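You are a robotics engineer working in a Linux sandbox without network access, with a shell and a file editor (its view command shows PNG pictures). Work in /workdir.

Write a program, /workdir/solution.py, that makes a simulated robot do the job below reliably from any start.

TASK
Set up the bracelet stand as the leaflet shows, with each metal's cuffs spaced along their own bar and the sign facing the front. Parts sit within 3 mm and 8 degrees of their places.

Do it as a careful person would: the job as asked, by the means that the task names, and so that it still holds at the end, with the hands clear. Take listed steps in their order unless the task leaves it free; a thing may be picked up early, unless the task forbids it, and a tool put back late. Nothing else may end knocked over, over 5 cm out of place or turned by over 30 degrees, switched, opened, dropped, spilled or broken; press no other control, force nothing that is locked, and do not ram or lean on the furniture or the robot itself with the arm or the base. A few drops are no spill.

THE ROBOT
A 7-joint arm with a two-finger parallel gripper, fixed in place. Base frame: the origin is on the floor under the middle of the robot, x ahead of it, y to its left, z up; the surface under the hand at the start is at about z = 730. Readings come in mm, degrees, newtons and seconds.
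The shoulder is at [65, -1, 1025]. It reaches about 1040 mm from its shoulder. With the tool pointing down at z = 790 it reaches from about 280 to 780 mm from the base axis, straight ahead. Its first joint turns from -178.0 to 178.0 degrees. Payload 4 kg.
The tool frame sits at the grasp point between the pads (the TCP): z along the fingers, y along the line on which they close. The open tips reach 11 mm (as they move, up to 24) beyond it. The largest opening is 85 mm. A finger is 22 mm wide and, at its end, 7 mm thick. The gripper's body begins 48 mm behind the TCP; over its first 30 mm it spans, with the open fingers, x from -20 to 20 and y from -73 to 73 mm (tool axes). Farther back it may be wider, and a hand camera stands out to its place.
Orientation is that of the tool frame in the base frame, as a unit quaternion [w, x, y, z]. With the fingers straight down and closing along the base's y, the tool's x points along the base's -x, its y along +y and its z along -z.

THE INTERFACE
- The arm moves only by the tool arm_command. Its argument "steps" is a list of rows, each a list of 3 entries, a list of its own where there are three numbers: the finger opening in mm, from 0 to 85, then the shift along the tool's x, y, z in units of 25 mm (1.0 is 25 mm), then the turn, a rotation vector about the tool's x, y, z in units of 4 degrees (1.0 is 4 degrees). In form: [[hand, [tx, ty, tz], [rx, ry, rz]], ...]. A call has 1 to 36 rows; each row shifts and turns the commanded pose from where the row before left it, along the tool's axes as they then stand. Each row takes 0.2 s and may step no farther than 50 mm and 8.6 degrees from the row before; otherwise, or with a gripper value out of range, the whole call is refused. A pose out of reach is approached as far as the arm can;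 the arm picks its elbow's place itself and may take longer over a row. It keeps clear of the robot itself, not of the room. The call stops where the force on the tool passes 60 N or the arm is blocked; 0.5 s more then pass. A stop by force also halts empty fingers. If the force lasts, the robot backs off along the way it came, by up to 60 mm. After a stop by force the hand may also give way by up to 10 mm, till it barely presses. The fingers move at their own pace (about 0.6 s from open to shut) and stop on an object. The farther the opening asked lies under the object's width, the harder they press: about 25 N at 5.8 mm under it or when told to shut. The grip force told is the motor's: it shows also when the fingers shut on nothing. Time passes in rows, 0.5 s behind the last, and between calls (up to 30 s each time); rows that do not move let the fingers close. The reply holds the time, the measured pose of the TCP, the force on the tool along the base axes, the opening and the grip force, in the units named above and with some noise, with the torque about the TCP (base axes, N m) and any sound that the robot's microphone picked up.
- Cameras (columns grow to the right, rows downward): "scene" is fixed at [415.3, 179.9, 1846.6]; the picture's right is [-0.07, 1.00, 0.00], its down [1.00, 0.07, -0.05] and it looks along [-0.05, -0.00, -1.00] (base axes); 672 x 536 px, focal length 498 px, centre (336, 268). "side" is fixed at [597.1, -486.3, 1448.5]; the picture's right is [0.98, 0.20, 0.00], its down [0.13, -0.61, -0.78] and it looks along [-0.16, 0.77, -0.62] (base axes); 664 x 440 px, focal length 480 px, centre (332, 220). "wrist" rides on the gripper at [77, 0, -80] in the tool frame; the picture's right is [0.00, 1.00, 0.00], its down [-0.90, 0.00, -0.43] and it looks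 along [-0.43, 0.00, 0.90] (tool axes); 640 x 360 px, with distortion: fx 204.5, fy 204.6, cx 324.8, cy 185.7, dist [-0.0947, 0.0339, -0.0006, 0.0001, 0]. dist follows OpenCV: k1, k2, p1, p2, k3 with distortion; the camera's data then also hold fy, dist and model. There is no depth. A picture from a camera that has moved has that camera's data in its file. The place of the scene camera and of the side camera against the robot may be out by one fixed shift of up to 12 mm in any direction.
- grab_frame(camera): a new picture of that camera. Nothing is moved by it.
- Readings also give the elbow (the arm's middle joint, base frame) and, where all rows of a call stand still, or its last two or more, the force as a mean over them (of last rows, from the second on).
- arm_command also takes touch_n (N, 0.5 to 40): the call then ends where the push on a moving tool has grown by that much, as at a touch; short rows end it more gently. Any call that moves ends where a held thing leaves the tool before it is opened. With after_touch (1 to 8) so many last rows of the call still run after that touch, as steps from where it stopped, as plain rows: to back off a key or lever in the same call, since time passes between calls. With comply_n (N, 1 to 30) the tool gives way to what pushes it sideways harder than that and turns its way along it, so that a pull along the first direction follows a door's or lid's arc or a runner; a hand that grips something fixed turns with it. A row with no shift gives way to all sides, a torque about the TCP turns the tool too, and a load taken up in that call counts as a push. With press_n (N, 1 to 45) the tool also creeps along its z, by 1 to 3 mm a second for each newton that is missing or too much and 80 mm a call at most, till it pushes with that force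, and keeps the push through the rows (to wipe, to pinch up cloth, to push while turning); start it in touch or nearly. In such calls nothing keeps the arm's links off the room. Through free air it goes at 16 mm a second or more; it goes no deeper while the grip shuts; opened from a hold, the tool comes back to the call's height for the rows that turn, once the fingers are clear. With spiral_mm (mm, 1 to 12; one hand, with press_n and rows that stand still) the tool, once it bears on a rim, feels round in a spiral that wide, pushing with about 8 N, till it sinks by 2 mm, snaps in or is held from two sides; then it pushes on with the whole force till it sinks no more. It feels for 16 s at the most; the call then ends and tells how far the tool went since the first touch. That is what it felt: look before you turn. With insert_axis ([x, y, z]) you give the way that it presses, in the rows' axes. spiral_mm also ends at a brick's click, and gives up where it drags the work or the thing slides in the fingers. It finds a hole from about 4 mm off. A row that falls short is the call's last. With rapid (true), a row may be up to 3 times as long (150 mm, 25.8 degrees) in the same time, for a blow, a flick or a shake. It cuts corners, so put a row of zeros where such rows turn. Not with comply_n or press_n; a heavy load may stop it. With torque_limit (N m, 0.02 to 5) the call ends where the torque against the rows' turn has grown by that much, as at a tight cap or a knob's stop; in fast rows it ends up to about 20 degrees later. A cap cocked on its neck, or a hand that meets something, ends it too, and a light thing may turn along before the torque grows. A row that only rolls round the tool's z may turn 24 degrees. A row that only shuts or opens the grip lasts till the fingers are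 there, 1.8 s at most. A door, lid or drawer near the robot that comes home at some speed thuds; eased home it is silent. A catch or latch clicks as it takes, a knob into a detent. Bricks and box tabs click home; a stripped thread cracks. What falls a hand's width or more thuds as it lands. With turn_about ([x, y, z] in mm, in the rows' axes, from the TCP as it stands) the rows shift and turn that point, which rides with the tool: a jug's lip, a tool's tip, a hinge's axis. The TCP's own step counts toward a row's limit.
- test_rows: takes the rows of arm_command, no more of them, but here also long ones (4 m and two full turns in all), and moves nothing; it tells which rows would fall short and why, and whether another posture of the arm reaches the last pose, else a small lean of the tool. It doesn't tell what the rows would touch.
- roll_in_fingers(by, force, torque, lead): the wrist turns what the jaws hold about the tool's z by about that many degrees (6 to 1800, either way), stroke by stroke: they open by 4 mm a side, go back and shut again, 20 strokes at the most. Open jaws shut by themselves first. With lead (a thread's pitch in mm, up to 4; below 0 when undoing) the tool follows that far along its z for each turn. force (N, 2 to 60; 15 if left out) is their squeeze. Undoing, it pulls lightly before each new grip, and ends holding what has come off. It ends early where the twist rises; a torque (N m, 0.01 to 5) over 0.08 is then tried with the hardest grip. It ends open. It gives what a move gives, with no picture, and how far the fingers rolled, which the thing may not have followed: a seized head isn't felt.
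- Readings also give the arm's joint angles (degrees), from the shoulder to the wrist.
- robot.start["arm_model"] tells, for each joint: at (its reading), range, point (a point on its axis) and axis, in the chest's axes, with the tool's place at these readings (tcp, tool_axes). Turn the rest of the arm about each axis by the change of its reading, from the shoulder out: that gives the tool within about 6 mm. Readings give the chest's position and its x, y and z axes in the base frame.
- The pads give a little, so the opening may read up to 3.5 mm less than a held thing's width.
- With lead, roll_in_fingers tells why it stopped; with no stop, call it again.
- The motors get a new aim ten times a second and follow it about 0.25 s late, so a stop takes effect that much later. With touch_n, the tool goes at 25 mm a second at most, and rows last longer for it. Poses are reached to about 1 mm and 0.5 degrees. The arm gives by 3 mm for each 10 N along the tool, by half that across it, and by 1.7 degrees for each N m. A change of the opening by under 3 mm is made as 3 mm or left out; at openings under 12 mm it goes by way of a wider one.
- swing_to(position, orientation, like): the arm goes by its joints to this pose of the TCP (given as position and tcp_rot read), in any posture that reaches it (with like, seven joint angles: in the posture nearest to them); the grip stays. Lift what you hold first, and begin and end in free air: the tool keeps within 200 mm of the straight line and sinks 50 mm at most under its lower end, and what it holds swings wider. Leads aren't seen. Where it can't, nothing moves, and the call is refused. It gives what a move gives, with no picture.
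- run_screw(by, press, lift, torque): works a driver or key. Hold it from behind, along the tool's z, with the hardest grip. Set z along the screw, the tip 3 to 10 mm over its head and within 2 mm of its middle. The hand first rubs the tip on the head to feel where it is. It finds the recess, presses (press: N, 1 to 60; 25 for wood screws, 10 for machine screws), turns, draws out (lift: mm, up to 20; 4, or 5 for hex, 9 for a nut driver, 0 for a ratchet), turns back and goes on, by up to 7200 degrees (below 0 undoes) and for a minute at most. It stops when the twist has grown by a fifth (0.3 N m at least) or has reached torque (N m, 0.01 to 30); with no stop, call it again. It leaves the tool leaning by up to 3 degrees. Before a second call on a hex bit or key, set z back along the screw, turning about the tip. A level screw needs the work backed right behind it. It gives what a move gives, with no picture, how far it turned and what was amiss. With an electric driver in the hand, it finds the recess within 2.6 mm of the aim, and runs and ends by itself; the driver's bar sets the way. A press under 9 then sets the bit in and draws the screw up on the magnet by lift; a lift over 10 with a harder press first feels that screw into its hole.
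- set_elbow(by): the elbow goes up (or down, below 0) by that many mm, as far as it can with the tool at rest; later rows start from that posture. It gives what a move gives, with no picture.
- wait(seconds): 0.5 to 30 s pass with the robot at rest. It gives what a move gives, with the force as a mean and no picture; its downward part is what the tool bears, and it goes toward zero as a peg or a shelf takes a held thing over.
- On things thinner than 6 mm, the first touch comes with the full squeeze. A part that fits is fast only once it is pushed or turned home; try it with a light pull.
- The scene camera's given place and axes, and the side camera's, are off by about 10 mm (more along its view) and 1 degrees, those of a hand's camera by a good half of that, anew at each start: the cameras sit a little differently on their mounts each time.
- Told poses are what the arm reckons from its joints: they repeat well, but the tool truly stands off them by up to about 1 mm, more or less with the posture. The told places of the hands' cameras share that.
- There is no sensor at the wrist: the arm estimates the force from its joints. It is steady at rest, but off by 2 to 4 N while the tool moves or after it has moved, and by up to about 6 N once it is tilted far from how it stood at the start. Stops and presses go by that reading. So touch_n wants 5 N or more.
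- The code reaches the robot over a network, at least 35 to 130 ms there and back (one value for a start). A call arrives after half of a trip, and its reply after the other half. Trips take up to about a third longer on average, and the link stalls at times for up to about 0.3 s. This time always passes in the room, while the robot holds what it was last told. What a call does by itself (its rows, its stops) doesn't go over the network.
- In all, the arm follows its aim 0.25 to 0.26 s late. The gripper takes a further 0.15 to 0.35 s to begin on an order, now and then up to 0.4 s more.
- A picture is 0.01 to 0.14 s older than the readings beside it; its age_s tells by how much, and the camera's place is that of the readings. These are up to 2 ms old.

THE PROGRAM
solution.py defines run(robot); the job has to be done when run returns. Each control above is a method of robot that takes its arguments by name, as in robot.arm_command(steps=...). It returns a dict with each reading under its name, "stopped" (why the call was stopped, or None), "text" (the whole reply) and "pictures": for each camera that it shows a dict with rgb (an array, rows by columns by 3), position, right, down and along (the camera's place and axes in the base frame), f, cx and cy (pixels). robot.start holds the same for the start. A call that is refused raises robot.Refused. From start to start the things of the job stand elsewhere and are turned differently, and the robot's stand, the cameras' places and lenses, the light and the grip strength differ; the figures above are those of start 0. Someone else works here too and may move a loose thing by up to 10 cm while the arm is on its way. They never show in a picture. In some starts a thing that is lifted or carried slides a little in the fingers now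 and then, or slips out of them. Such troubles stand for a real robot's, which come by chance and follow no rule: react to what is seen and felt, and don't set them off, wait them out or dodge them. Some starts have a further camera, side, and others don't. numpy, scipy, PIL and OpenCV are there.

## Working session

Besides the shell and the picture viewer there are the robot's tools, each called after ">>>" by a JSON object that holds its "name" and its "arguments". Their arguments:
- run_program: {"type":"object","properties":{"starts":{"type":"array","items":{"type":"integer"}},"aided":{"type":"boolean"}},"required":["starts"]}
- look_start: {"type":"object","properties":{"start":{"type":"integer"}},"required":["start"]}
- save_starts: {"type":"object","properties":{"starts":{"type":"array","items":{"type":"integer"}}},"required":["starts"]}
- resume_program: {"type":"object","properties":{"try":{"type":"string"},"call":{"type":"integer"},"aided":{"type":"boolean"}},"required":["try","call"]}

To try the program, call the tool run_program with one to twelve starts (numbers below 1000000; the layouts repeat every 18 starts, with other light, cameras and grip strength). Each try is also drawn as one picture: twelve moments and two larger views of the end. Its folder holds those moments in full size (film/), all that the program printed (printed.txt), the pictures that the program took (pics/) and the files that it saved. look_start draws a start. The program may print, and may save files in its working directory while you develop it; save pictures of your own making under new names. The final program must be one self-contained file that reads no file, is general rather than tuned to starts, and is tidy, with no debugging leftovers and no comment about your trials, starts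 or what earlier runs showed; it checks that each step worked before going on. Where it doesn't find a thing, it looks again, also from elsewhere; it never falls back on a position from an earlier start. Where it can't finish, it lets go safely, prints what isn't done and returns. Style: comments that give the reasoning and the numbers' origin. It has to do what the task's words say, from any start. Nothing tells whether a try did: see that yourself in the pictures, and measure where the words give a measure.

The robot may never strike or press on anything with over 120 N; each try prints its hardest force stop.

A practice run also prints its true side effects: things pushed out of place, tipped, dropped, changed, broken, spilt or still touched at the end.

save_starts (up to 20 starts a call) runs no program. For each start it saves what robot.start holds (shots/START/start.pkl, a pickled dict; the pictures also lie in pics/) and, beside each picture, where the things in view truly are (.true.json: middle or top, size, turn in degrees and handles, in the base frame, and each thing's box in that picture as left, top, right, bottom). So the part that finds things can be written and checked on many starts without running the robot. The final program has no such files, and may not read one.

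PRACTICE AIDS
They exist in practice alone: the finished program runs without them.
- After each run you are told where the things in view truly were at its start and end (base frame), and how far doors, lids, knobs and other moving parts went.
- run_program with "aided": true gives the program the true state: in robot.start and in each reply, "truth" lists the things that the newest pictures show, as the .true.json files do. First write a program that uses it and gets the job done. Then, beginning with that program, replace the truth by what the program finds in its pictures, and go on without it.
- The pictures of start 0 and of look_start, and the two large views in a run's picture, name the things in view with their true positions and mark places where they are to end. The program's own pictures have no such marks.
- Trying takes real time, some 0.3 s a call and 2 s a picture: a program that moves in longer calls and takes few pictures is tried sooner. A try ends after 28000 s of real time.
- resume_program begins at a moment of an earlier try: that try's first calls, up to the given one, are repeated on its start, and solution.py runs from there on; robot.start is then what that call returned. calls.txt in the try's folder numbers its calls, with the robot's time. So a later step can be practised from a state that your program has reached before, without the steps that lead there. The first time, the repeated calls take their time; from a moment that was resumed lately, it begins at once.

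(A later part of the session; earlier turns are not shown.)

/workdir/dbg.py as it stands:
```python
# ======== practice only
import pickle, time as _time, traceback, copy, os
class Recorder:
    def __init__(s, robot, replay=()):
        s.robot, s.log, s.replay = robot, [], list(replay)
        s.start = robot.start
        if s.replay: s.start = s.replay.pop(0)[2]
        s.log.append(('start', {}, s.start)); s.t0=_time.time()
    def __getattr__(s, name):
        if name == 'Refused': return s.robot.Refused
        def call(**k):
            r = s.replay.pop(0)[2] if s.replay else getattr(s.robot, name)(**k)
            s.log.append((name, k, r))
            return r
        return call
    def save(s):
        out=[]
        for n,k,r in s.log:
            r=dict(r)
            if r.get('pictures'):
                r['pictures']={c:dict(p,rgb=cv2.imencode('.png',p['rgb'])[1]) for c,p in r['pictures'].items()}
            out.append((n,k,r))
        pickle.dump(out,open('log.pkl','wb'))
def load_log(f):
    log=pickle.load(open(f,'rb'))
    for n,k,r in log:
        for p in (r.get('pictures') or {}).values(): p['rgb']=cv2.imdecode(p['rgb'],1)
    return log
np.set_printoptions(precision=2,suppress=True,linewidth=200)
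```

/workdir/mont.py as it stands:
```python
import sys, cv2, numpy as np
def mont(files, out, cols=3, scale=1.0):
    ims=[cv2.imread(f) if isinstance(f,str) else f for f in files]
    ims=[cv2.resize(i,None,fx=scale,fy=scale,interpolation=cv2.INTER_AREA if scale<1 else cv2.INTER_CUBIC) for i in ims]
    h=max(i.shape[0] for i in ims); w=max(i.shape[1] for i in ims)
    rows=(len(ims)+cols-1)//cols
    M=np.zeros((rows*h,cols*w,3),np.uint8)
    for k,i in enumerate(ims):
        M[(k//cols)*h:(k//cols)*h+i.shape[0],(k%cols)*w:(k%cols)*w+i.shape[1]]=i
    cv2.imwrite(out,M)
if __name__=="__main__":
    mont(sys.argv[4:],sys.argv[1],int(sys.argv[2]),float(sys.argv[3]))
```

```bash
cd /workdir && cat src/i_job.py
```

```text
# ---------------------------------------------------------------- taking and setting a part

def fit_in_hand(bench, view, start):
    """The held part's pose in the tool as the view shows it, and how well it fits.

    Between the pads it can slide down, and swing if it is held beside its middle.
    """
    part, tool = bench.held, bench.tool
    at_pads = turn(Y, np.degrees(np.arctan2(-tool[2, 0], -tool[2, 2])))              # z points down
    lever = apply(inverse(at_pads) @ start, part.shape.middle)[0]
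    T, share, seen = refit(bench, part, [view], tool @ start,
                           (0.2, 0.3, 3, 0.3, 3 if abs(lever) > 8 else 0.4, 0.3),
                           axes=inverse(start) @ at_pads)
    log('  in hand', to_twist(inverse(tool) @ T @ inverse(bench.in_hand)), round(share, 2), seen, bench.arm.width)  # DBG
    return inverse(tool) @ T, share


def follow_slide(bench):
    """Compares the held part with how it looked when taken: the errors of the fit cancel in that."""
    view, (then, share_then), skin = bench.look(), bench.as_seen, bench.held.shape.skin
    now, share = fit_in_hand(bench, view, bench.in_hand)
    for drop in (5, 10):
        if share < 0.75 * share_then:
            lower = pose(-drop * bench.tool[2, :3]) @ bench.in_hand
            now, share = max((now, share), fit_in_hand(bench, view, lower), key=lambda fit: fit[1])
    if share < 0.5 * share_then:
        bench.load = np.vstack([apply(turn(Y, swing), bench.load) for swing in range(-90, 91, 30)])
        raise Trouble(f"the {bench.held.name} has shifted in the fingers")
    slide = from_twist(to_twist(now @ inverse(then)) * (1, 0, 1, 0, 1, 0))           # along the pads
    if np.linalg.norm(apply(slide @ then, skin) - apply(then, skin), axis=1).max() > bench.held.least_slide:
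        log('  slid', to_twist(now @ inverse(then)))  # DBG
        bench.in_hand, bench.as_seen = slide @ bench.in_hand, (slide @ then, share_then)
        bench.load = apply(bench.in_hand, skin)


def let_go(bench):
    """Opens the fingers and draws them off."""
    part, tool = bench.held, bench.tool
    bench.arm.set_fingers(bench.grip.opening)
    part.T, bench.held = tool @ bench.in_hand, None
    part.stood_at = part.T
    bench.move([backed(tool, part.overlook)], 15)


def put_back(bench):
    """Frees the hand after a trouble: lowers the part the way it came, as far as it goes."""
    part, way = bench.held, bench.way_out[::-1]
    if min(apart(bench.tool, T)[0] for T in along_path(way, 3)) > 8:
        bench.travel(way[0])
    bench.move([T for T in way if T[2, 3] < bench.tool[2, 3] + 1] or way[-1:], 10, touch=8)
    let_go(bench)
    part.lost, part.failed = True, part.failed + [way[-1]]


def lift_clear(bench):
    """Lifts the held part along its way out, and farther by as much as it slides down in the fingers."""
    path = bench.way_out[1:]
    clear = apply(path[-1], bench.load)[:, 2].min()
    for _ in range(4):
        if bench.move(path, 12, touch=7):            # more would lift the mat's end
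            raise Trouble(f"the {bench.held.name} catches on something")
        follow_slide(bench)
        sunk = clear - apply(bench.tool, bench.load)[:, 2].min()
        if sunk < 3:
            break
        log('  sunk', round(sunk, 1))  # DBG
        path = [up(sunk) @ bench.tool]
        bench.way_out += path


def fetch(bench, part, move):
    """Takes the part and lifts it clear."""
    arm, grip = bench.arm, move.grip
    part.stood_at = part.T
    try:
        bench.travel(backed(part.T @ grip.T, part.overlook), grip.opening)
    except Trouble:
        part.failed.append(part.T @ grip.T)
        raise
    T, share, _ = refit(bench, part, [bench.look()], part.T, part.slack())
    log(part.name, 'at', to_twist(T), 'moved', to_twist(inverse(part.T) @ T), round(share, 2))  # DBG
    if share < part.good_fit:
        part.lost = True
        raise Trouble(f"the {part.name} is not where it was")
    way_out = [on @ inverse(part.T) @ T @ grip.T for on in [part.T] + move.way_out]
    part.T, part.aims, at = T, part.aims + [move.place], way_out[0]
    above = backed(at, part.overlook)
    touched = bench.move([above, backed(at, 8)], 12, touch=8) or bench.move([at], 5, touch=8)
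    log('  down', touched, to_twist(inverse(at) @ bench.tool), arm.reading['ft_force'], arm.reading['joint angles'])  # DBG
    if touched and bench.tool[2, 3] > at[2, 3] + 2.5:
        bench.move([above], 12)
        part.lost, part.failed = True, part.failed + [at]
        raise Trouble(f"the fingers met something at the {part.name}")
    arm.set_fingers(0)
    # The pads centre the part between them; otherwise it stays where it was.
    beside = to_twist(inverse(bench.tool) @ at)
    bench.held, bench.grip, bench.way_out = part, grip, way_out
    bench.in_hand = shift(beside[0], 0, beside[2]) @ inverse(grip.T)
    bench.load = apply(bench.in_hand, part.shape.skin)
    bench.as_seen = fit_in_hand(bench, bench.view(bench.picture()), bench.in_hand)
    if not bench.fingers_hold(grip) or bench.as_seen[1] < 0.6 * part.good_fit:
        width = arm.width
        let_go(bench)
        part.lost = True
        raise Trouble(f"the fingers, at {width:.0f} mm, do not hold the {part.name} as they should")
    lift_clear(bench)


def hang_true(bench, end):
    """Lifts the held cuff off its bar and sets it down anew while the arm has left it beside its
    aim: from beside the bar's crest, a cuff rolls by 5 degrees for each mm."""
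    for _ in range(5):
        miss = (apply(bench.tool @ bench.in_hand, CUFF_DROP * Z) - apply(end, CUFF_DROP * Z))[:2]
        log('  hang', apply(bench.tool @ bench.in_hand, 15 * Z) - apply(end, 15 * Z), bench.arm.reading['ft_force'])  # DBG
        if np.all(np.abs(miss) < (0.9, 0.4)):
            break
        aim = shift(*-miss / 2, 0) @ bench.tool      # the other half is chance, anew in each move
        bench.move([up(3) @ aim, aim], 1.5, touch=8)


def seat(bench, part, place):
    """Sets the held part in the place, trying a little differently where it meets a rim."""
    for attempt in range(len(ASIDE)):
        way = part.way_to(place, bench.ground, attempt)
        bench.travel(way[0] @ inverse(bench.in_hand))
        follow_slide(bench)
        tools = [T @ inverse(bench.in_hand) for T in way]
        touched = bench.move(tools[:2], 12, touch=8) or bench.move(tools[2:], 3, touch=part.push)
        short = bench.tool[2, 3] - tools[-1][2, 3]
        log('  seat', attempt, touched, (bench.tool - tools[-1])[:3, 3], bench.arm.reading['ft_force'], bench.arm.reading['joint angles'])  # DBG
        if short < part.caught:
            if isinstance(part, Cuff) and bench.ground.on_board(*place[:2, 3]):
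                hang_true(bench, way[-1])
            return let_go(bench)
        bench.move([up(tools[0][2, 3] - bench.tool[2, 3]) @ bench.tool], 10)
    raise Trouble(f"the {part.name} does not go into its place")


def nudge(bench, cuff, place):
    """Sets a cuff right on its bar or rail, if there is a grip for that: drawn off askew, it may catch."""
    move = Planner(bench, cuff, cuff.twins[:1]).righting(place)
    if move:
        log('plan nudge', cuff.name, round(move.room, 1), move.grip.width, to_twist(move.place))  # DBG
        change = inverse(cuff.T) @ move.place
        fetch(bench, cuff, move)
        # It is moved by as much as it was seen to be off: the error of the hand's place drops out.
        end = bench.way_out[0] @ inverse(move.grip.T) @ change
        bench.move([T @ inverse(bench.in_hand) for T in (up(3) @ end, end)], 2, touch=8)
        hang_true(bench, end)
        let_go(bench)
        gauge(bench, cuff)
    return bool(move)


def shove(bench, part):
    """Pushes a part that lies too hemmed in for any grip into the open. Tells whether it could try."""
    planner = Planner(bench, part)
    for beside, by in itertools.product((0, 0.7, -0.7), planner.slides()):
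        path = planner.push(by, beside)
        if path:
            log('plan shove', part.name, by, to_twist(path[1]))  # DBG
            bench.travel(path[0])
            part.lost = True
            if bench.move(path[1:2], 10, touch=7) or bench.move(path[2:3], 5, touch=10):
                log('  shove touched', bench.tool[:3, 3] - path[1][:3, 3])  # DBG
                path[3:] = [pose(-2 * unit(by)) @ bench.tool @ up(-back) for back in (0, 80)]
            else:
                part.T = part.stood_at = pose(by) @ part.T
            bench.move(path[3:], 12)
            return True
    return False


def inspect(bench, part, place):
    """Measures a part that has been set at place; from low down too, if it seems not to be there."""
    views, starts, middle = [bench.look()], [place], apply(place, part.shape.middle)
    if part.sticks:
        # From above alone, a part that rests on a rim with one end or both looks as if it were home.
        views += close_views(bench, part, place)
        starts += [pose(middle + 6 * Z) @ turn(axis, 5) @ pose(-middle) @ place for axis in (X, -X, Y, -Y)]
        starts += [up(6) @ place, up(12) @ place]
    for more in (True, True, False):
        home, *stuck = (refit(bench, part, views, start, part.seated_play) for start in starts)
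        T, share, _ = max([home] + [result for result in stuck if result[1] > home[1] + 0.05],
                          key=lambda result: result[1])
        log('  inspect', part.name, to_twist(inverse(place) @ T), round(share, 2), home[2], round(home[1], 2), np.array([s[1] for s in stuck]))  # DBG
        part.T = part.stood_at = T
        if more and (share < part.good_fit or not part.is_at(place)):
            views += low_look(bench, part, middle, views[1:])
        else:
            break
    part.lost = share < part.good_fit


def review(bench):
    """Looks over the stand for parts that have left their places."""
    recheck(bench, look_around(bench, apply(bench.ground.board, (30, 0, 60)), 230, (10, 90, 170)))


def square_up(bench, side, place):
    """Pinches a side upright, in front of its top notch: its slot lets it lean by 4 degrees, and after
    a knock the bars can hold it so. Tells whether the hand had room for that."""
    planner = Planner(bench, side)
    for tilt, yaw in itertools.product(TILTS[:5], (90, -90)):
        grip = pinch(shift(0, 35, 118) @ turn(Z, yaw), (0, 0, 0), tilt, 9, 24)
        above, at = (backed(place @ grip.T, by) for by in (side.overlook, 0))
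        if planner.room_for(grip, [above, at]) > FAIR_ROOM:
            log('plan square', tilt, yaw)  # DBG
            bench.travel(above, grip.opening)
            if not bench.move([at], 8, touch=8):
                bench.arm.set_fingers(0)
                bench.arm.set_fingers(grip.opening)
            bench.move([above], 15)
            inspect(bench, side, place)
            review(bench)
            return True
    return False


def transfer(bench, part, move):
    log('plan', part.name, round(move.room, 1), move.grip.width, len(move.way_out), to_twist(move.place))  # DBG
    fetch(bench, part, move)
    seat(bench, part, move.place)
    inspect(bench, part, move.place)


def carry(bench, part, place):
    """Makes the part's next move towards place. Tells whether there is one."""
    if isinstance(part, Cuff):
        for hanger, least_roll in ((place, 0), (min(part.racks, key=part.off), 20)):
            distance, roll = part.off(hanger)
            if distance < 15 and roll >= least_roll and nudge(bench, part, hanger):
                return True
    in_its_slot = isinstance(part, Side) and np.all(np.less(apart(part.T, place), (3, 6)))
    if in_its_slot and square_up(bench, part, place):
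        return True
    move = None
    if isinstance(part, Post) and lean_of(part.T[:3, 2]) < 15 and not turn_of_peg(bench, part):
        move = Planner(bench, part).away_from(part.T[:3, 3])         # in the open, the peg shows all round
    if isinstance(part, Sign):
        read_sign(bench, part)
    if isinstance(part, Cuff):                       # if it can be, its stamp faces the way it did in the kit
        planner = Planner(bench, part, part.twins[:1])
        move = planner.move(part.T, place, planner.ways_out(part.T))
    move = move or Planner(bench, part).plan(place)
    if move:
        transfer(bench, part, move)
    return bool(move)


def make_room(bench, part, reach):
    """Sets aside the nearest part that is within reach of this one. Tells whether there was one."""
    def gap_to(other):
        return clearance(apply(part.T, part.shape.skin), other.solids(), reach)

    for other in sorted(bench.parts(), key=gap_to):
        bears_nothing = isinstance(other, (Cuff, Sign)) or not bench.ground.on_board(*other.T[:2, 3])
        if other is not part and gap_to(other) < reach and bears_nothing:
            move = Planner(bench, other).away_from(apply(part.T, part.shape.middle))
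            if move:
                leant_on_it = gap_to(other) < 3
                transfer(bench, other, move)
                part.lost = leant_on_it
                return True
    return False


# ---------------------------------------------------------------- the job

# One step of the leaflet: parts that are all alike, and their places on the board in the order of filling.
Step = collections.namedtuple("Step", "parts places")


def note_metal(bench, part, views):
    part.metal = tint(bench, part, part.T, views) if part.colour is None else part.colour
    if part.metal is None:
        part.metal = tint(bench, part, part.T, low_look(bench, part, part.T[:3, 3], []))
    if part.metal is None:
        raise Stuck(f"the metal of a {part.name} is not to be made out")


def survey(bench):
    """Finds the kit, and returns the leaflet's steps."""
    sides = [Side("side", shift(*place, MAT_Z + TAB_DEPTH)) for place in SIDE_HOLDERS]
    bars = [Bar("bar", shift(u, v, MAT_Z + BAR_RADIUS) @ turn(Z, 90)) for u, v in BAR_PLACES]
    cuffs = [Cuff("cuff", T) for T in Cuff.racks]
    sign, post, rings = Sign("sign", Sign.racks[0]), Post("post"), [Ring("ring"), Ring("ring")]
    leaflet = Thing("leaflet", LEAFLET, shift(50, 230, TABLE_Z))
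    bench.things = [*sides, *bars, *cuffs, sign, leaflet, post, *rings]
    pictures = [find_stand(bench)] + tour(bench)
    share = bench.calibrate(pictures, bench.ground, mount_too=True)
    if share < 0.7:                                  # over 0.9 is usual
        pictures += tour(bench, 40)
        if bench.calibrate(pictures, bench.ground, mount_too=True) < 0.7:
            raise Stuck("the kit does not look as it should")
    log('survey', round(share, 2), to_twist(bench.frame), to_twist(bench.mount_error))  # DBG
    views = [bench.view(picture) for picture in pictures]
    find_leaflet(bench, leaflet, views)
    for part in (*sides, *bars, *cuffs, sign):
        part.T, share, _ = refit(bench, part, nearest(views, part.T[:3, 3], 4), part.T, part.play)
        part.lost = share < part.good_fit
        if share < 0.7: log('  kit', part.name, to_twist(part.T), round(share, 2))  # DBG
    for part in bench.things:
        if part.T is None:                           # post and rings may stand anywhere
            search(bench, part, views, WORK_AREA, 42 if part is post else 12)
        elif part.lost:
            find(bench, part)
    find_all(bench)
    for part in (*cuffs, *rings):
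        note_metal(bench, part, views)
    log('metals', [c.metal.round(2).tolist() for c in sorted(cuffs, key=lambda c: -c.metal[0]) + rings])  # DBG
    # Copper is the reddest of the metals and aluminium the least; brass is yellower than silver.
    cuffs.sort(key=lambda cuff: -cuff.metal[0])
    rings.sort(key=lambda ring: -ring.metal[1])
    steps = [Step(sides, [shift(u, 0, 0) for u in (SLOT_U, -SLOT_U)]),
             Step(bars, [shift(0, v, floor + BAR_END / 2) for v, floor in NOTCHES])]
    for k in (2, 1, 0):
        (v, floor), row = NOTCHES[k], sorted(cuffs[3 * k:3 * k + 3], key=lambda cuff: cuff.T[1, 3])
        steps.append(Step(row, [shift(u, v, floor + BAR_END / 2 - CUFF_DROP) for u in CUFF_PLACES]))
        for cuff in row:
            cuff.name = CUFF_METALS[k] + " cuff"
    steps.append(Step([post], [shift(*HOLE, 0)]))
    for k, (ring, metal) in enumerate(zip(rings, ("brass", "silver"))):
        ring.name = metal + " ring"
        steps.append(Step([ring], [shift(*HOLE, FLANGE_TOP + (k + 0.5) * RING_HEIGHT)]))
    return steps + [Step([sign], [shift(0, SIGN_V, -SIGN_DEPTH)])]


def places_of(bench, step):
    return [bench.ground.board @ place for place in step.places]


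def empty_places(bench, step):
    return [place for place in places_of(bench, step) if not any(part.is_at(place) for part in step.parts)]


def advance(bench, step):
    """Brings one of the step's parts nearer to the first of its empty places."""
    place = empty_places(bench, step)[0]
    spare = [part for part in step.parts if not any(part.is_at(other) for other in places_of(bench, step))]
    spare.sort(key=lambda part: not part.aims)
    means = ((carry, place), (make_room, 6), (shove,), (make_room, 40))
    if not any(act(bench, part, *details) for act, *details in means for part in spare):
        raise Stuck(f"there is no room to grip the {spare[0].name}")


def work(bench, steps):
    """Works on the first step that is not done, or no longer, till there is none. After any trouble
    it frees the hand, looks again and goes on."""
    tries = collections.Counter()
    for _ in range(150):
        try:
            if bench.held:
                put_back(bench)
            find_all(bench)
            for cuff in bench.parts(Cuff):
                if cuff.is_on_bar(bench.ground) and cuff.gauged is not cuff.T:
                    gauge(bench, cuff)
            undone = [k for k, step in enumerate(steps) if empty_places(bench, step)]
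            if not undone:
                return
            tries[undone[0]] += 1
            if tries[undone[0]] > 10 + 5 * len(steps[undone[0]].places):
                break
            advance(bench, steps[undone[0]])
        except Trouble as trouble:
            print(f"Trouble: {trouble}.")
            log('TROUBLE', trouble, bench.tool[:3, 3], bench.arm.reading['clock'])  # DBG
    raise Stuck("the troubles do not end")


def leave(bench):
    """Sets down what the hand still holds, and takes the hand up and clear."""
    for _ in range(2):
        try:
            if bench.held:
                put_back(bench)
        except Trouble:
            bench.way_out = [bench.tool, pose((*bench.tool[:2, 3], TABLE_Z + 25), bench.tool[:3, :3])][::-1]
    if bench.frame is not None and not bench.held:
        bench.visit(near_views(bench, BOARD[0], 430, 90))


def run(robot):
    bench, steps = Bench(robot), []
    try:
        steps = survey(bench)
        work(bench, steps)
        review(bench)
        work(bench, steps)
    except (Stuck, robot.Refused) as reason:
        print(f"Stopped: {reason}.")
    leave(bench)
    missing = ", ".join(step.parts[0].name for step in steps for _ in empty_places(bench, step))
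    print("The stand is set up." if steps and not missing else f"Not in place: {missing or 'all parts'}.")
```

```bash
cd /workdir && cat src/f_parts.py
```

```text
# ---------------------------------------------------------------- the parts

# The tool's pose in the part's frame, the part's thickness there, and the opening around it.
Grip = collections.namedtuple("Grip", "T width opening")

TILTS = (0, 10, -10, 18, -18, 26, -26, 34, -34, 45, -45, 39, -39, 51, -51)
CORNERS = ((1, -1), (-1, 1), (-1, -1), (1, 1))
ASIDE = (0, 1, -1, 0, 2, -2, 3, -3)                  # by how many steps each attempt is varied


def pinch(frame, tips, tilt, width, spare=12):
    """Closes along the frame's y, coming down its z, with the middle of the tips at that point."""
    return Grip(frame @ pose(tips) @ hand_down(0, tilt) @ up(-tip_reach(width)), width, width + spare)


def flat_pinches(frames, width, height, asides=(0,)):
    """Grips on something so high that lies flat about the frames' origins.

    The 22 mm wide tips stay 1.5 mm over what it lies on; if they lean, their lowest corner, which
    then does all the holding, goes nearer. Taken with the hand leaning by 45 degrees one way, the
    thing stands upright when the hand leans the other way.
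    """
    return [pinch(frame, (0.2 * tilt + aside, 0, 10 * np.sin(np.radians(abs(tilt))) + 1.5 - height / 2),
                  tilt, width) for aside in asides for tilt in TILTS for frame in frames]


def lying(axis):
    """The two turns that lay a flat part, with its faces across this axis (x or y), on either face."""
    return [turn(np.cross(axis, Z), angle) for angle in (90, -90)]


def corner_first(place, corner, leans):
    """The way of a tenon into a slot that has only half a mm to spare on each side.

    The part leans, so that one corner of the tenon is lowest. That corner dips in 2 mm short of
    the slot's corner and slides there, a little too far: the arm gives, and the slot's walls set
    the place. Then the part comes upright about that corner.
    """
    tip = apply(place, corner)
    sx, sy = np.sign(tip[:2] - place[:2, 3])
    mouth = 0 if over(BOARD, *tip[:2]) else HOLDER_TOP

    def at(share, aside, depth):
        lean = turn(Y, sx * leans[0] * share) @ turn(X, -sy * leans[1] * share)
        return shift(tip[0] + sx * aside, tip[1] + sy * aside, mouth - depth) @ lean @ pose(-tip) @ place

    return [at(1, -2, -28), at(1, -2, -5), at(1, -2, 2), at(1, 1.2, 2.5), at(0, 0.8, 3.5), at(0, 0, 4.5)]


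def straight_down(place, heights=(40, 10, 0.8)):
    return [up(height) @ place for height in heights]


class Thing:
    """Something loose on the table. T is its pose or, while it is lost, where it was last."""

    def __init__(self, name, shape, T=None):
        self.name, self.shape, self.T, self.lost = name, shape, T, T is None
        self.cached = (None, [])

    def solids(self):
        if not self.lost and self.cached[0] is not self.T:
            self.cached = (self.T, [s.moved(self.T) for s in self.shape.solids])
        return [] if self.lost else self.cached[1]


class Part(Thing):
    """A part of the stand. Each kind tells, besides its shape:

    twins: the turns that it may as well have in its place;
    play, seated_play: how far it may be off along and about its own axes, when it stands as in
        the kit and when it is in its place;
    axis, leans: its axis (a plate's normal), and how that may lean, the likely leans first;
    spins, fine_spins: its turns about the axis that change its outline much, or only in detail;
    stances: the spins that set one of its edges on the ground;
    racks, lies: its places in the kit, and its turns when laid on the table, for changing grips;
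    grips(T): the ways to hold it when it is at T, the best first;
    ways_out(T): paths that may lift it clear;
    way_in(place, attempt): as way_to, with the board where it lies in the kit.
    """
    twins, spins, stances, fine_spins, racks = HALF_TURN, (0,), (0,), (0,), ()
    seated_play = (0.5, 0.5, 2, 1, 1, 1)
    good_fit = 0.62                                  # share of edge points on edges; 0.8 to 1 is usual
    unmistaken = 1.15                                # share plus likeness; racks can fake 1.05 of a sign
    wall = None                                      # points that show its metal, if that matters
    push = 8                                         # N, at which its way in is given up
    caught = 6                                       # mm short of its place, it can only drop home
    snug = 0                                         # mm of room that its place lacks for any grip
    has_tenon = False                                # if so, way_in serves for slots alone
    sticks = True                                    # whether it can stay up on its place's rim
    leeway = (3, 6)                                  # mm, degrees; a slot holds it home, or 6 mm off or more
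    least_slide = 2                                  # mm; less of a change in the hand may be the fit's error
    overlook = 55                                    # mm over the grip, the part shows past the tips

    def __init__(self, name, T=None):
        super().__init__(name, self.shape, T)
        self.metal = self.colour = None              # its tint as first seen, and as last seen
        self.stood_at = T                            # its last pose out of the hand
        self.aims = []                               # the places that it has been taken up for
        self.failed = []                             # poses of the tool that did not get hold of it

    def slack(self):
        """Once it is out of the kit's order, one picture adds little to those that found it."""
        return self.play if lean_of(self.T[:3, 2]) < 3 else (0.7, 0.7, 0.7, 1, 1, 1)

    def ways_out(self, T):
        return [[up(self.overlook) @ T]]

    def way_to(self, place, ground, attempt=0):
        """Its poses from over a place to where it is let go."""
        if self.has_tenon and clearance(apply(place, self.shape.skin), ground.solids, 0) > -3:
            return straight_down(place)
        support = ground.board if ground.on_board(*place[:2, 3]) else np.eye(4)
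        return [support @ T for T in self.way_in(inverse(support) @ place, attempt)]

    def off(self, place):
        """By how many mm and degrees it misses that place."""
        middle = pose(self.shape.middle)
        return min((apart(self.T @ twin @ middle, place @ middle) for twin in self.shape.twins),
                   key=lambda miss: miss[1])

    def is_at(self, place):
        return not self.lost and np.all(np.less(self.off(place), self.leeway))


class Side(Part):
    shape, twins, play, overlook, push = SIDE, (np.eye(4),), (1.5, 1.5, 1, 1, 1, 1), 72, 22
    axis, spins, lies, has_tenon = X, range(0, 360, 6), lying(X), True
    stances = (0, 28, -28, 90, -90, 154, -154, 180)
    leeway = (2.5, 6)                                # it can lean in its slot
    leans = ((90, 83, 97, 76, 104), (0, 180, 9, 171), (17, 163), (*range(25, 70, 7), *range(113, 158, 7)))

    def grips(self, T):
        # On the middle step, near over the centre of mass; the high step passes under the palm.
        grips = [pinch(shift(0, 12, 76) @ turn(Z, yaw), (0, 0, 0), tilt, 9, 13)
                 for tilt in TILTS for yaw in (90, -90)]
        # Lying, it fits between the fingers only across its high step and across its low end.
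        for site, width in ((shift(0, 58, 112), 54), (shift(0, -76, 35) @ turn(X, 90), 70)):
            grips += flat_pinches([site @ face @ half for face in self.lies for half in HALF_TURN], width, 9)
        return grips

    def way_in(self, place, attempt):
        # Seen edge-on, a swing between the pads hardly shows; later attempts allow for one.
        sx, sy = CORNERS[attempt % 4]
        swung = place @ up(90) @ turn(X, 2 * ASIDE[attempt]) @ up(-90)
        return corner_first(swung, (4.5 * sx, 60 * sy, -TAB_DEPTH), (6, 3)) + [swung]


class Bar(Part):
    shape, twins, play, seated_play = BAR, BAR.twins, (3, 3, 0.5, 6, 0.3, 2), (2, 0.5, 2, 1, 1, 0.3)
    axis, fine_spins, lies = X, range(0, 90, 15), (np.eye(4),)
    leans = ((90, 84), (78, 71, 64), (56, 48, 40, 30, 20))

    def grips(self, T):
        # Off the middle towards the camera, which then has the near end in view. If it has
        # rolled, the hand leans in the end so that the square ends meet their notches.
        frames = [roll @ half for roll in levelled(T, X) for half in HALF_TURN]
        return [pinch(frame, (along, 0, -6), tilt, 2 * BAR_RADIUS, 14) for tilt in TILTS[:7]
                for along in (25, 50, 0, -50, 80, -80) for frame in frames]

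    def way_in(self, place, attempt):
        # The notches' chamfers lead it in across; lengthwise the velvet has 1.5 mm to spare. Its
        # ends may be rolled by 5 degrees at most, and it rolls a little as the fingers close on it.
        along, roll = (0, 0, 0, 2, 0, 0, -2, 0)[attempt], (0, 8, -8, 0, 16, -16, 0, 0)[attempt]
        return straight_down(shift(along, 0, 0) @ place @ turn(X, roll), (45, 20, 0.3))


class Cuff(Part):
    shape, twins, snug, overlook, sticks = CUFF, HALF_TURN, 2, 62, False
    leeway = (2.3, 4.8)                              # unguided: the task's limits, less a fit's error
    gauged = None                                    # its pose when its roll on the bar was last measured
    good_fit, unmistaken = 0.5, 0.8                  # its edges fade where it mirrors the ground
    play, seated_play = (3, 0.3, 0.3, 0.5, 2, 4), (2, 2, 0.5, 0.01, 2, 3)
    axis, fine_spins, lies = X, range(0, 360, 20), [np.eye(4)] + lying(X)
    leans = ((0, 90, 76), (15, 30, 45, 60))
    racks = [shift(u, v, RAIL_TOP + CUFF_WALL - CUFF_RADIUS) for v in RACK_V for u in RACK_PLACES]
    wall = CUFF_RADIUS * np.array([heading(90, angle) for angle in range(-30, 211, 6)])

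    def is_on_bar(self, ground):
        u, v, z = apply(inverse(ground.board), self.T[:3, 3]) + (CUFF_DROP - BAR_END / 2) * Z
        return abs(u) < SLOT_U and np.linalg.norm(np.subtract(NOTCHES, (v, z)), axis=1).min() < 9

    def grips(self, T):
        # Edge to edge on the front of the arc: over the top the fingers would meet the bar.
        grips = [pinch(turn(Z, yaw), (-26 + 0.45 * min(tilt, 0), 0, -8 - 0.25 * abs(tilt)), tilt, CUFF_WIDTH)
                 for yaw in (90, -90) for tilt in (0, 5, -5, 10, -10, 15, 20, 25, 30)]
        # Rolled, it is taken edge to edge wherever the hand gets at its wall.
        for tilt, at, yaw in itertools.product((0, 20, -20, 40, -40, 60, -60, 80, -80),
                                               (0, 25, -25, 50, -50, 75, -75, 100, -100), (90, -90)):
            grips.append(pinch(turn(X, at) @ up(CUFF_RADIUS - 1) @ turn(X, tilt) @ turn(Z, yaw),
                               (0, 0, -7), 0, CUFF_WIDTH))
        # Flat or on its back, it is taken across a diameter that keeps clear of its gap.
        spins = [turn(X, angle) for angle in (0, 20, -20, 40, -40)]
        spins += [spin for spin in levelled(T, X) if spin[1, 1] > 0.7]
        for spin in spins:
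            grips += flat_pinches([spin @ face @ half for face in lying(X) for half in HALF_TURN],
                                  2 * CUFF_RADIUS, CUFF_WIDTH)
        # Hemmed in, by its wall, which bends by 2.3 mm over the width of a pad.
        frames = [turn(X, at) @ shift(0, CUFF_RADIUS - 2, 0) @ face @ half
                  for at in range(-30, 211, 20) for face in lying(X) for half in HALF_TURN]
        return grips + flat_pinches(frames, CUFF_WALL + 2.3, CUFF_WIDTH)

    def ways_out(self, T):
        # Rolled on a rail or bar, it is first lifted till that is at its centre, then drawn off.
        return super().ways_out(T) + [[up(lift) @ T, up(lift) @ T @ up(38), up(self.overlook) @ T @ up(38)]
                                      for lift in (23, 15)]

    def way_in(self, place, attempt):
        # The gap passes the bar with 3 mm to spare on either side. It is set down, as a fall would roll it.
        aside = shift(0, 2.5 * ASIDE[attempt], 0)
        return straight_down(aside @ place, (74, 57, 22)) + straight_down(place, (12, -0.7))


class Post(Part):
    shape, twins, play, overlook, push = POST, POST.twins, (1, 1, 0.5, 0.5, 0.5, 0.01), 66, 22
    axis, fine_spins, lies, good_fit, unmistaken = Z, range(0, 90, 15), (np.eye(4),), 0.5, 0.8
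    leans, has_tenon = ((0,), (68, 80, 92, 104), (14, 28, 42, 56, 116, 130)), True

    def grips(self, T):
        # By its shaft, just over the flange.
        level = levelled(T, Z)
        spins = level + [turn(Z, yaw) for yaw in range(0, 360, 15) if lean_of(T[:3, 2]) < 15]
        grips = [pinch(spin, (0, 0, 14 + 0.2 * abs(tilt)), tilt, 16.6, 20)
                 for tilt in TILTS for spin in spins]
        # Lying, also across its shaft or flange, and from aside: both are round.
        sites = ((24, 16.6), (5, 29.2))              # height and diameter
        for aside, (z, width), tilt in itertools.product((0, 12, -12, 24, -24), sites, TILTS[::2]):
            grips += [pinch(spin @ turn(Z, aside), (3 * s, 0, z), s * (90 + way * tilt), width, 9)
                      for spin in level for s in (1, -1) for way in (1, -1)]
        return grips

    def way_in(self, place, attempt):
        # The peg may be turned by 4 degrees at most; later attempts try to either side.
        sx, sy = CORNERS[attempt % 4]
        turned = place @ turn(Z, 4 * ASIDE[attempt])
        return corner_first(turned, (6.9 * sx, 6.9 * sy, -PEG_DEPTH), (6, 6)) + [turned]


class Ring(Part):
    shape, play, seated_play = RING, (0.8, 0.8, 0.3, 0.3, 0.3, 0.01), (0.3, 0.3, 1, 1, 1, 0.01)
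    twins = [turn(Z, angle) @ flip for angle in range(0, 360, 15) for flip in RING.twins]
    axis, leans, lies, caught, sticks = Z, ((0,), (35, 60, 90)), (np.eye(4),), 30, False
    good_fit, unmistaken = 0.38, 0.8                 # its edges lie too close together to be told apart
    wall = 11 * np.array([heading(angle) for angle in range(0, 360, 10)])

    def off(self, place):
        return apart(self.T, place)[0], 90 - abs(90 - lean_of(self.T[:3, 2]))

    def grips(self, T):
        # A leaning ring is taken across its level diameter.
        frames = self.twins if abs(T[2, 2]) > 0.97 else [
            spin @ flip for spin in levelled(T, Z) for flip in RING.twins]
        return flat_pinches(frames, 22, RING_HEIGHT, (0, -5, 5))

    def way_in(self, place, attempt):
        return straight_down(place, (85 - place[2, 3], 68 - place[2, 3], 0.5))


class Sign(Part):
    shape, twins, play, push, caught = SIGN, (np.eye(4),), (1.5, 1, 1, 1.5, 0.5, 1), 22, 2.5
    axis, spins, lies, has_tenon = Y, range(0, 180, 8), [np.eye(4)] + lying(Y), True
    leans, stances = ((0, 90, 80, 10), (19, 30, 40, 50, 60, 70)), (0, 90)
    least_slide = 8                                  # the camera has the held sign edge-on
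    # A lying sign cannot be taken by its faces: it is first stood on end in its holder.
    racks = [shift(*SIGN_HOLDER, MAT_Z) @ half @ stance for half in HALF_TURN for stance in (
        np.eye(4), shift(-21, 0, 70) @ turn(Y, 90), shift(21, 0, 70) @ turn(Y, -90))]

    def grips(self, T):
        # By its top edge, between two cuffs: the copper cuffs hang only 10 mm behind it.
        grips = [pinch(half, (along + 0.5 * tilt, 0, 42 - 7 + 0.1 * abs(tilt)), tilt, 6, 7)
                 for tilt in (0, 4, -4, 8, -8, 12, -12, 16, -16)
                 for along in (27.5, -27.5) for half in HALF_TURN]
        grips += [pinch(half, (-np.sign(tilt) * 52, 0, 26), tilt, 6)
                  for tilt in TILTS[9:] for half in HALF_TURN]
        # Lying, across its width; less deep if it slopes, for the sake of the lower finger.
        frames = [shift(along, 0, 21) @ face @ half
                  for along in (0, 30, -30, 55, -55) for face in lying(Y) for half in HALF_TURN]
        return grips + flat_pinches(frames, 42, 6) + flat_pinches(frames, 42, 3)

    def way_in(self, place, attempt):
        # In the stand the knuckles would meet the front bar any deeper, so it drops the rest.
        corners = [(x, y, z) for x in (70, -70) for y in (-3, 3) for z in (0, 42)]
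        lowest = sorted(corners, key=lambda corner: np.round(apply(place, corner)[[2, 1]]).tolist())
        return corner_first(place, lowest[attempt % 2], (2, 3))
```

```bash
cd /workdir && grep -h "plan nudge" runs/0[4-5]*/log.txt | awk '{print $(NF-6), $0}' | sed 's/\[.*//' | awk '{print $NF}' | sort | uniq -c; grep -l "plan nudge.* 58 " runs/0*/log.txt; grep -n "nudge\|TROUBLE\|gauge" runs/056_start3/log.txt | head -60; cat ed.py; cat off.py
```

```text
     50 
     21 0.
      3 11.67
     21 13
      7 55.
      3 66.46
runs/041_start147/log.txt
runs/056_start3/log.txt
runs/056_start7/log.txt
63:[231]   gauge aluminium cuff [-55.09  62.65 106.74] [ 0.   -0.15 -0.29] 0.68 4 roll 0 lead 23
73:[263]   gauge aluminium cuff [  0.15  63.99 106.48] [ 0.   -0.19 -0.09] 0.6 4 roll 6 lead 41
74:[263] plan nudge aluminium cuff 4.2 58 [  0.   62.  105.8   0.   -0.   -0. ]
78:[273] TROUBLE the fingers, at 58 mm, do not hold the aluminium cuff as they should [ 14.69  56.1  173.73] 539.4
83:[308]   gauge aluminium cuff [-54.86  62.39 106.81] [ 0.   -0.12  0.  ] 0.65 4 roll 0 lead 23
84:[322]   gauge aluminium cuff [  0.28  63.78 106.5 ] [ 0.   -0.63  0.46] 0.62 4 roll 6 lead 38
85:[322] plan nudge aluminium cuff 4.1 58 [  0.   62.  105.8  -0.    0.    0. ]
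87:[329] TROUBLE practice push [-63.81  26.51 257.39] 659.2
93:[372]   gauge aluminium cuff [-26.69  53.88 106.63] [ 0.   -0.45  0.97] 0.62 4 roll 1 lead 22
94:[385]   gauge aluminium cuff [ 28.24  54.36 106.55] [ 0.   -1.2   0.34] 0.6 4 roll 7 lead 33
95:[385] plan nudge aluminium cuff 4.0 58 [ 28.21  52.74 105.8    0.     0.    -1.43]
99:[395] TROUBLE the fingers, at 58 mm, do not hold the aluminium cuff as they should [ 13.17  69.35 172.19] 802.9
104:[429]   gauge aluminium cuff [-27.62  53.79 106.63] [-0.    0.33  0.07] 0.64 4 roll -7 lead 1
105:[442]   gauge aluminium cuff [-27.75  53.86 106.57] [-0.    0.39 -0.23] 0.62 8 roll 1 lead 14
106:[455]   gauge aluminium cuff [ 28.21  54.49 106.82] [ 0.   -1.47  0.59] 0.6 4 roll 7 lead 32
107:[455] plan nudge aluminium cuff 4.2 58 [ 28.21  52.74 105.8    0.     0.    -1.43]
115:[483]   gauge aluminium cuff [ 28.97  53.63 106.36] [-0.    0.63  0.11] 0.64 4 roll 3 lead 35
125:[514]   gauge aluminium cuff [ 81.52  52.56 107.36] [-0.   -0.75  0.39] 0.62 4 roll 1 lead 18
126:[514] plan nudge aluminium cuff 4.3 58 [ 83.19  51.37 105.8    0.     0.    -1.43]
132:[543]   gauge aluminium cuff [ 83.49  53.1  107.41] [ 0.   -0.1   0.05] 0.63 4 roll 5 lead 17
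133:[543] plan nudge aluminium cuff 4.2 58 [ 83.19  51.37 105.8    0.     0.    -1.43]
139:[573]   gauge aluminium cuff [ 83.5   53.61 107.35] [-0.   -0.26  0.89] 0.5 4 roll 4 lead 13
140:[587]   gauge aluminium cuff [ 83.91  53.26 107.18] [-0.   -1.14 -1.1 ] 0.56 8 roll 6 lead 27
141:[587] plan nudge aluminium cuff 4.1 58 [ 83.19  51.37 105.8    0.     0.    -1.43]
149:[619]   gauge aluminium cuff [ 82.96  52.48 107.55] [ 0.   -0.25 -0.49] 0.61 4 roll 3 lead 19
159:[649]   gauge brass cuff [-28.11  -8.12  76.88] [-0.   -1.39  0.24] 0.73 4 roll 1 lead 22
170:[685]   gauge brass cuff [26.48 -9.   76.54] [ 0.    0.58 -0.96] 0.79 4 roll 1 lead 26
180:[717]   gauge brass cuff [81.47 -9.51 76.7 ] [ 0.   -0.41 -0.19] 0.78 4 roll 2 lead 26
190:[747]   gauge copper cuff [-30.35 -69.75  46.26] [ 0.   -0.75  0.21] 0.76 4 roll 0 lead 28
202:[780]   gauge copper cuff [ 25.16 -70.37  46.5 ] [-0.   -0.14 -0.01] 0.79 4 roll 3 lead 35
216:[817]   gauge copper cuff [ 80.01 -71.73  46.43] [ 0.   -0.19 -0.14] 0.83 4 roll 2 lead 34
def sub(p,*pairs):
    p='/workdir/src/'+p; s=open(p).read()
    for a,b in pairs:
        if isinstance(a,tuple):
            i=s.index(a[0]); j=s.index(a[1],i) if a[1] else len(s); s=s[:i]+b+s[j:]
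        else:
            assert a in s,(p,a); s=s.replace(a,b)
    open(p,'w').write(s)
from core import *
exec(open('/workdir/dbg.py').read())
from mont import mont
import glob,time,sys
def kit():
    sides=[Side('s',shift(*p,-4.5)) for p in SIDE_HOLDERS]
    bars=[Bar('b',shift(u,60,-6)@turn(Z,90)) for u in (-167,-222,-277)]
    cuffs=[Cuff('c',shift(u,v,17)) for v in RACK_V for u in RACK_PLACES]
    return sides+bars+cuffs+[Sign('sign',shift(*SIGN_HOLDER,-18)),Thing('leaflet',LEAFLET,shift(50,230,TABLE_Z))]
def surveyed(i):
    f=sorted(glob.glob(f'/workdir/runs/0[01][90]_start{i}/log.pkl'))[-1]
    log=load_log(f)
    class R: start=log[0][2]
    b=Bench(R); b.things=kit(); pics=[r['pictures']['wrist'] for n,k,r in log if n=='grab_frame']
    b.frame=b.surveyed_frame=find_mat(pics[:1]); b.calibrate(pics,b.ground,True)
    return b,pics
def overlay(view,items,solids=(),sc=2,crop=None):
    im=cv2.resize(view.picture['rgb'][...,::-1],None,fx=sc,fy=sc,interpolation=cv2.INTER_CUBIC); allp=[]
    for shape,T in items:
        rows=view.outline(shape,T); rows=rows[view.unhidden(rows[:,:3],list(solids)+[s.moved(T) for s in shape.solids])]
        for x,y in (view.project(rows[:,:3])[0]+0.5)*sc-0.5:
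            im[int(round(y)),int(round(x))]=(255,0,255)
    if crop is not None:
        c=((view.project(np.array(crop[0],float)[None])[0][0]+0.5)*sc).astype(int); h=crop[1]*sc
        im=cv2.getRectSubPix(im,(2*h,2*h),(float(c[0]),float(c[1])))
    return im
def restore(run):
    """bench with frame and mount of a run, and its log"""
    log_=load_log(f'/workdir/runs/{run}/log.pkl')
    class R: start=log_[0][2]
    src=open(f'/workdir/runs/{run}/solution.py').read()
    if 'def resumed' in src:
        ns=dict(globals()); i=src.index('def resumed'); exec(src[i:src.index('    return b',i)+13],ns)
        R.wait=lambda seconds:log_[1][2]; b=ns['resumed'](R)
    else: b=Bench(R); b.things=kit()
    l=[x for x in open(f'/workdir/runs/{run}/log.txt') if 'survey' in x][0].split('[')
    F,M=[from_twist(np.array([float(x) for x in s.split(']')[0].split()])) for s in l[2:4]]
    b.frame=b.surveyed_frame=F; b.mount_error=M
    def at(k):
        for n,a,r in log_[:k+1][::-1]:
            if 'gripper_width' in r: b.arm.note(r); break
        class Rb:
            def grab_frame(camera): return log_[k][2]
        b.robot=Rb
        return b.look()
    return b,log_,at
def resurvey(run):
    """bench as after the kit's refit in the survey of that run, its log, at, and the survey's views"""
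    b,lg,at=restore(run)
    k=int([x for x in open(f'/workdir/runs/{run}/log.txt') if 'survey' in x][0][1:].split(']')[0])
    views=[b.view(r['pictures']['wrist']) for n,a,r in lg[:k+1] if n=='grab_frame' and 'wrist' in r['pictures']]
    find_leaflet(b,b.things[-1],views)
    for p in b.things[:-1]: p.T=refit(b,p,nearest(views,p.T[:3,3],4),p.T,p.play)[0]
    return b,lg,at,views
def looks(lg,at,a,z): return [at(k) for k in range(a,z+1) if lg[k][0]=='grab_frame']
def snap(run,k,cache={}):
    """bench as it was at the last log line up to call k; its log; at"""
    if run not in cache: cache.clear(); cache[run]=restore(run),pickle.load(open(f'/workdir/runs/{run}/snaps.pkl','rb'))
    (b,lg,at),S=cache[run]; s=S[max(j for j in S if j<=k)]
    b.frame,b.surveyed_frame,b.mount_error=s['frame'],s['surveyed'],s['mount']; b.things=[]
    for c,n,T,lost in s['things']:
        t=Thing(n,LEAFLET,T) if c=='Thing' else globals()[c](n,T); t.lost=lost; b.things.append(t)
    for n,a,r in lg[:k+1][::-1]:
        if 'gripper_width' in r: b.arm.note(r); break
    return b,lg,at
```

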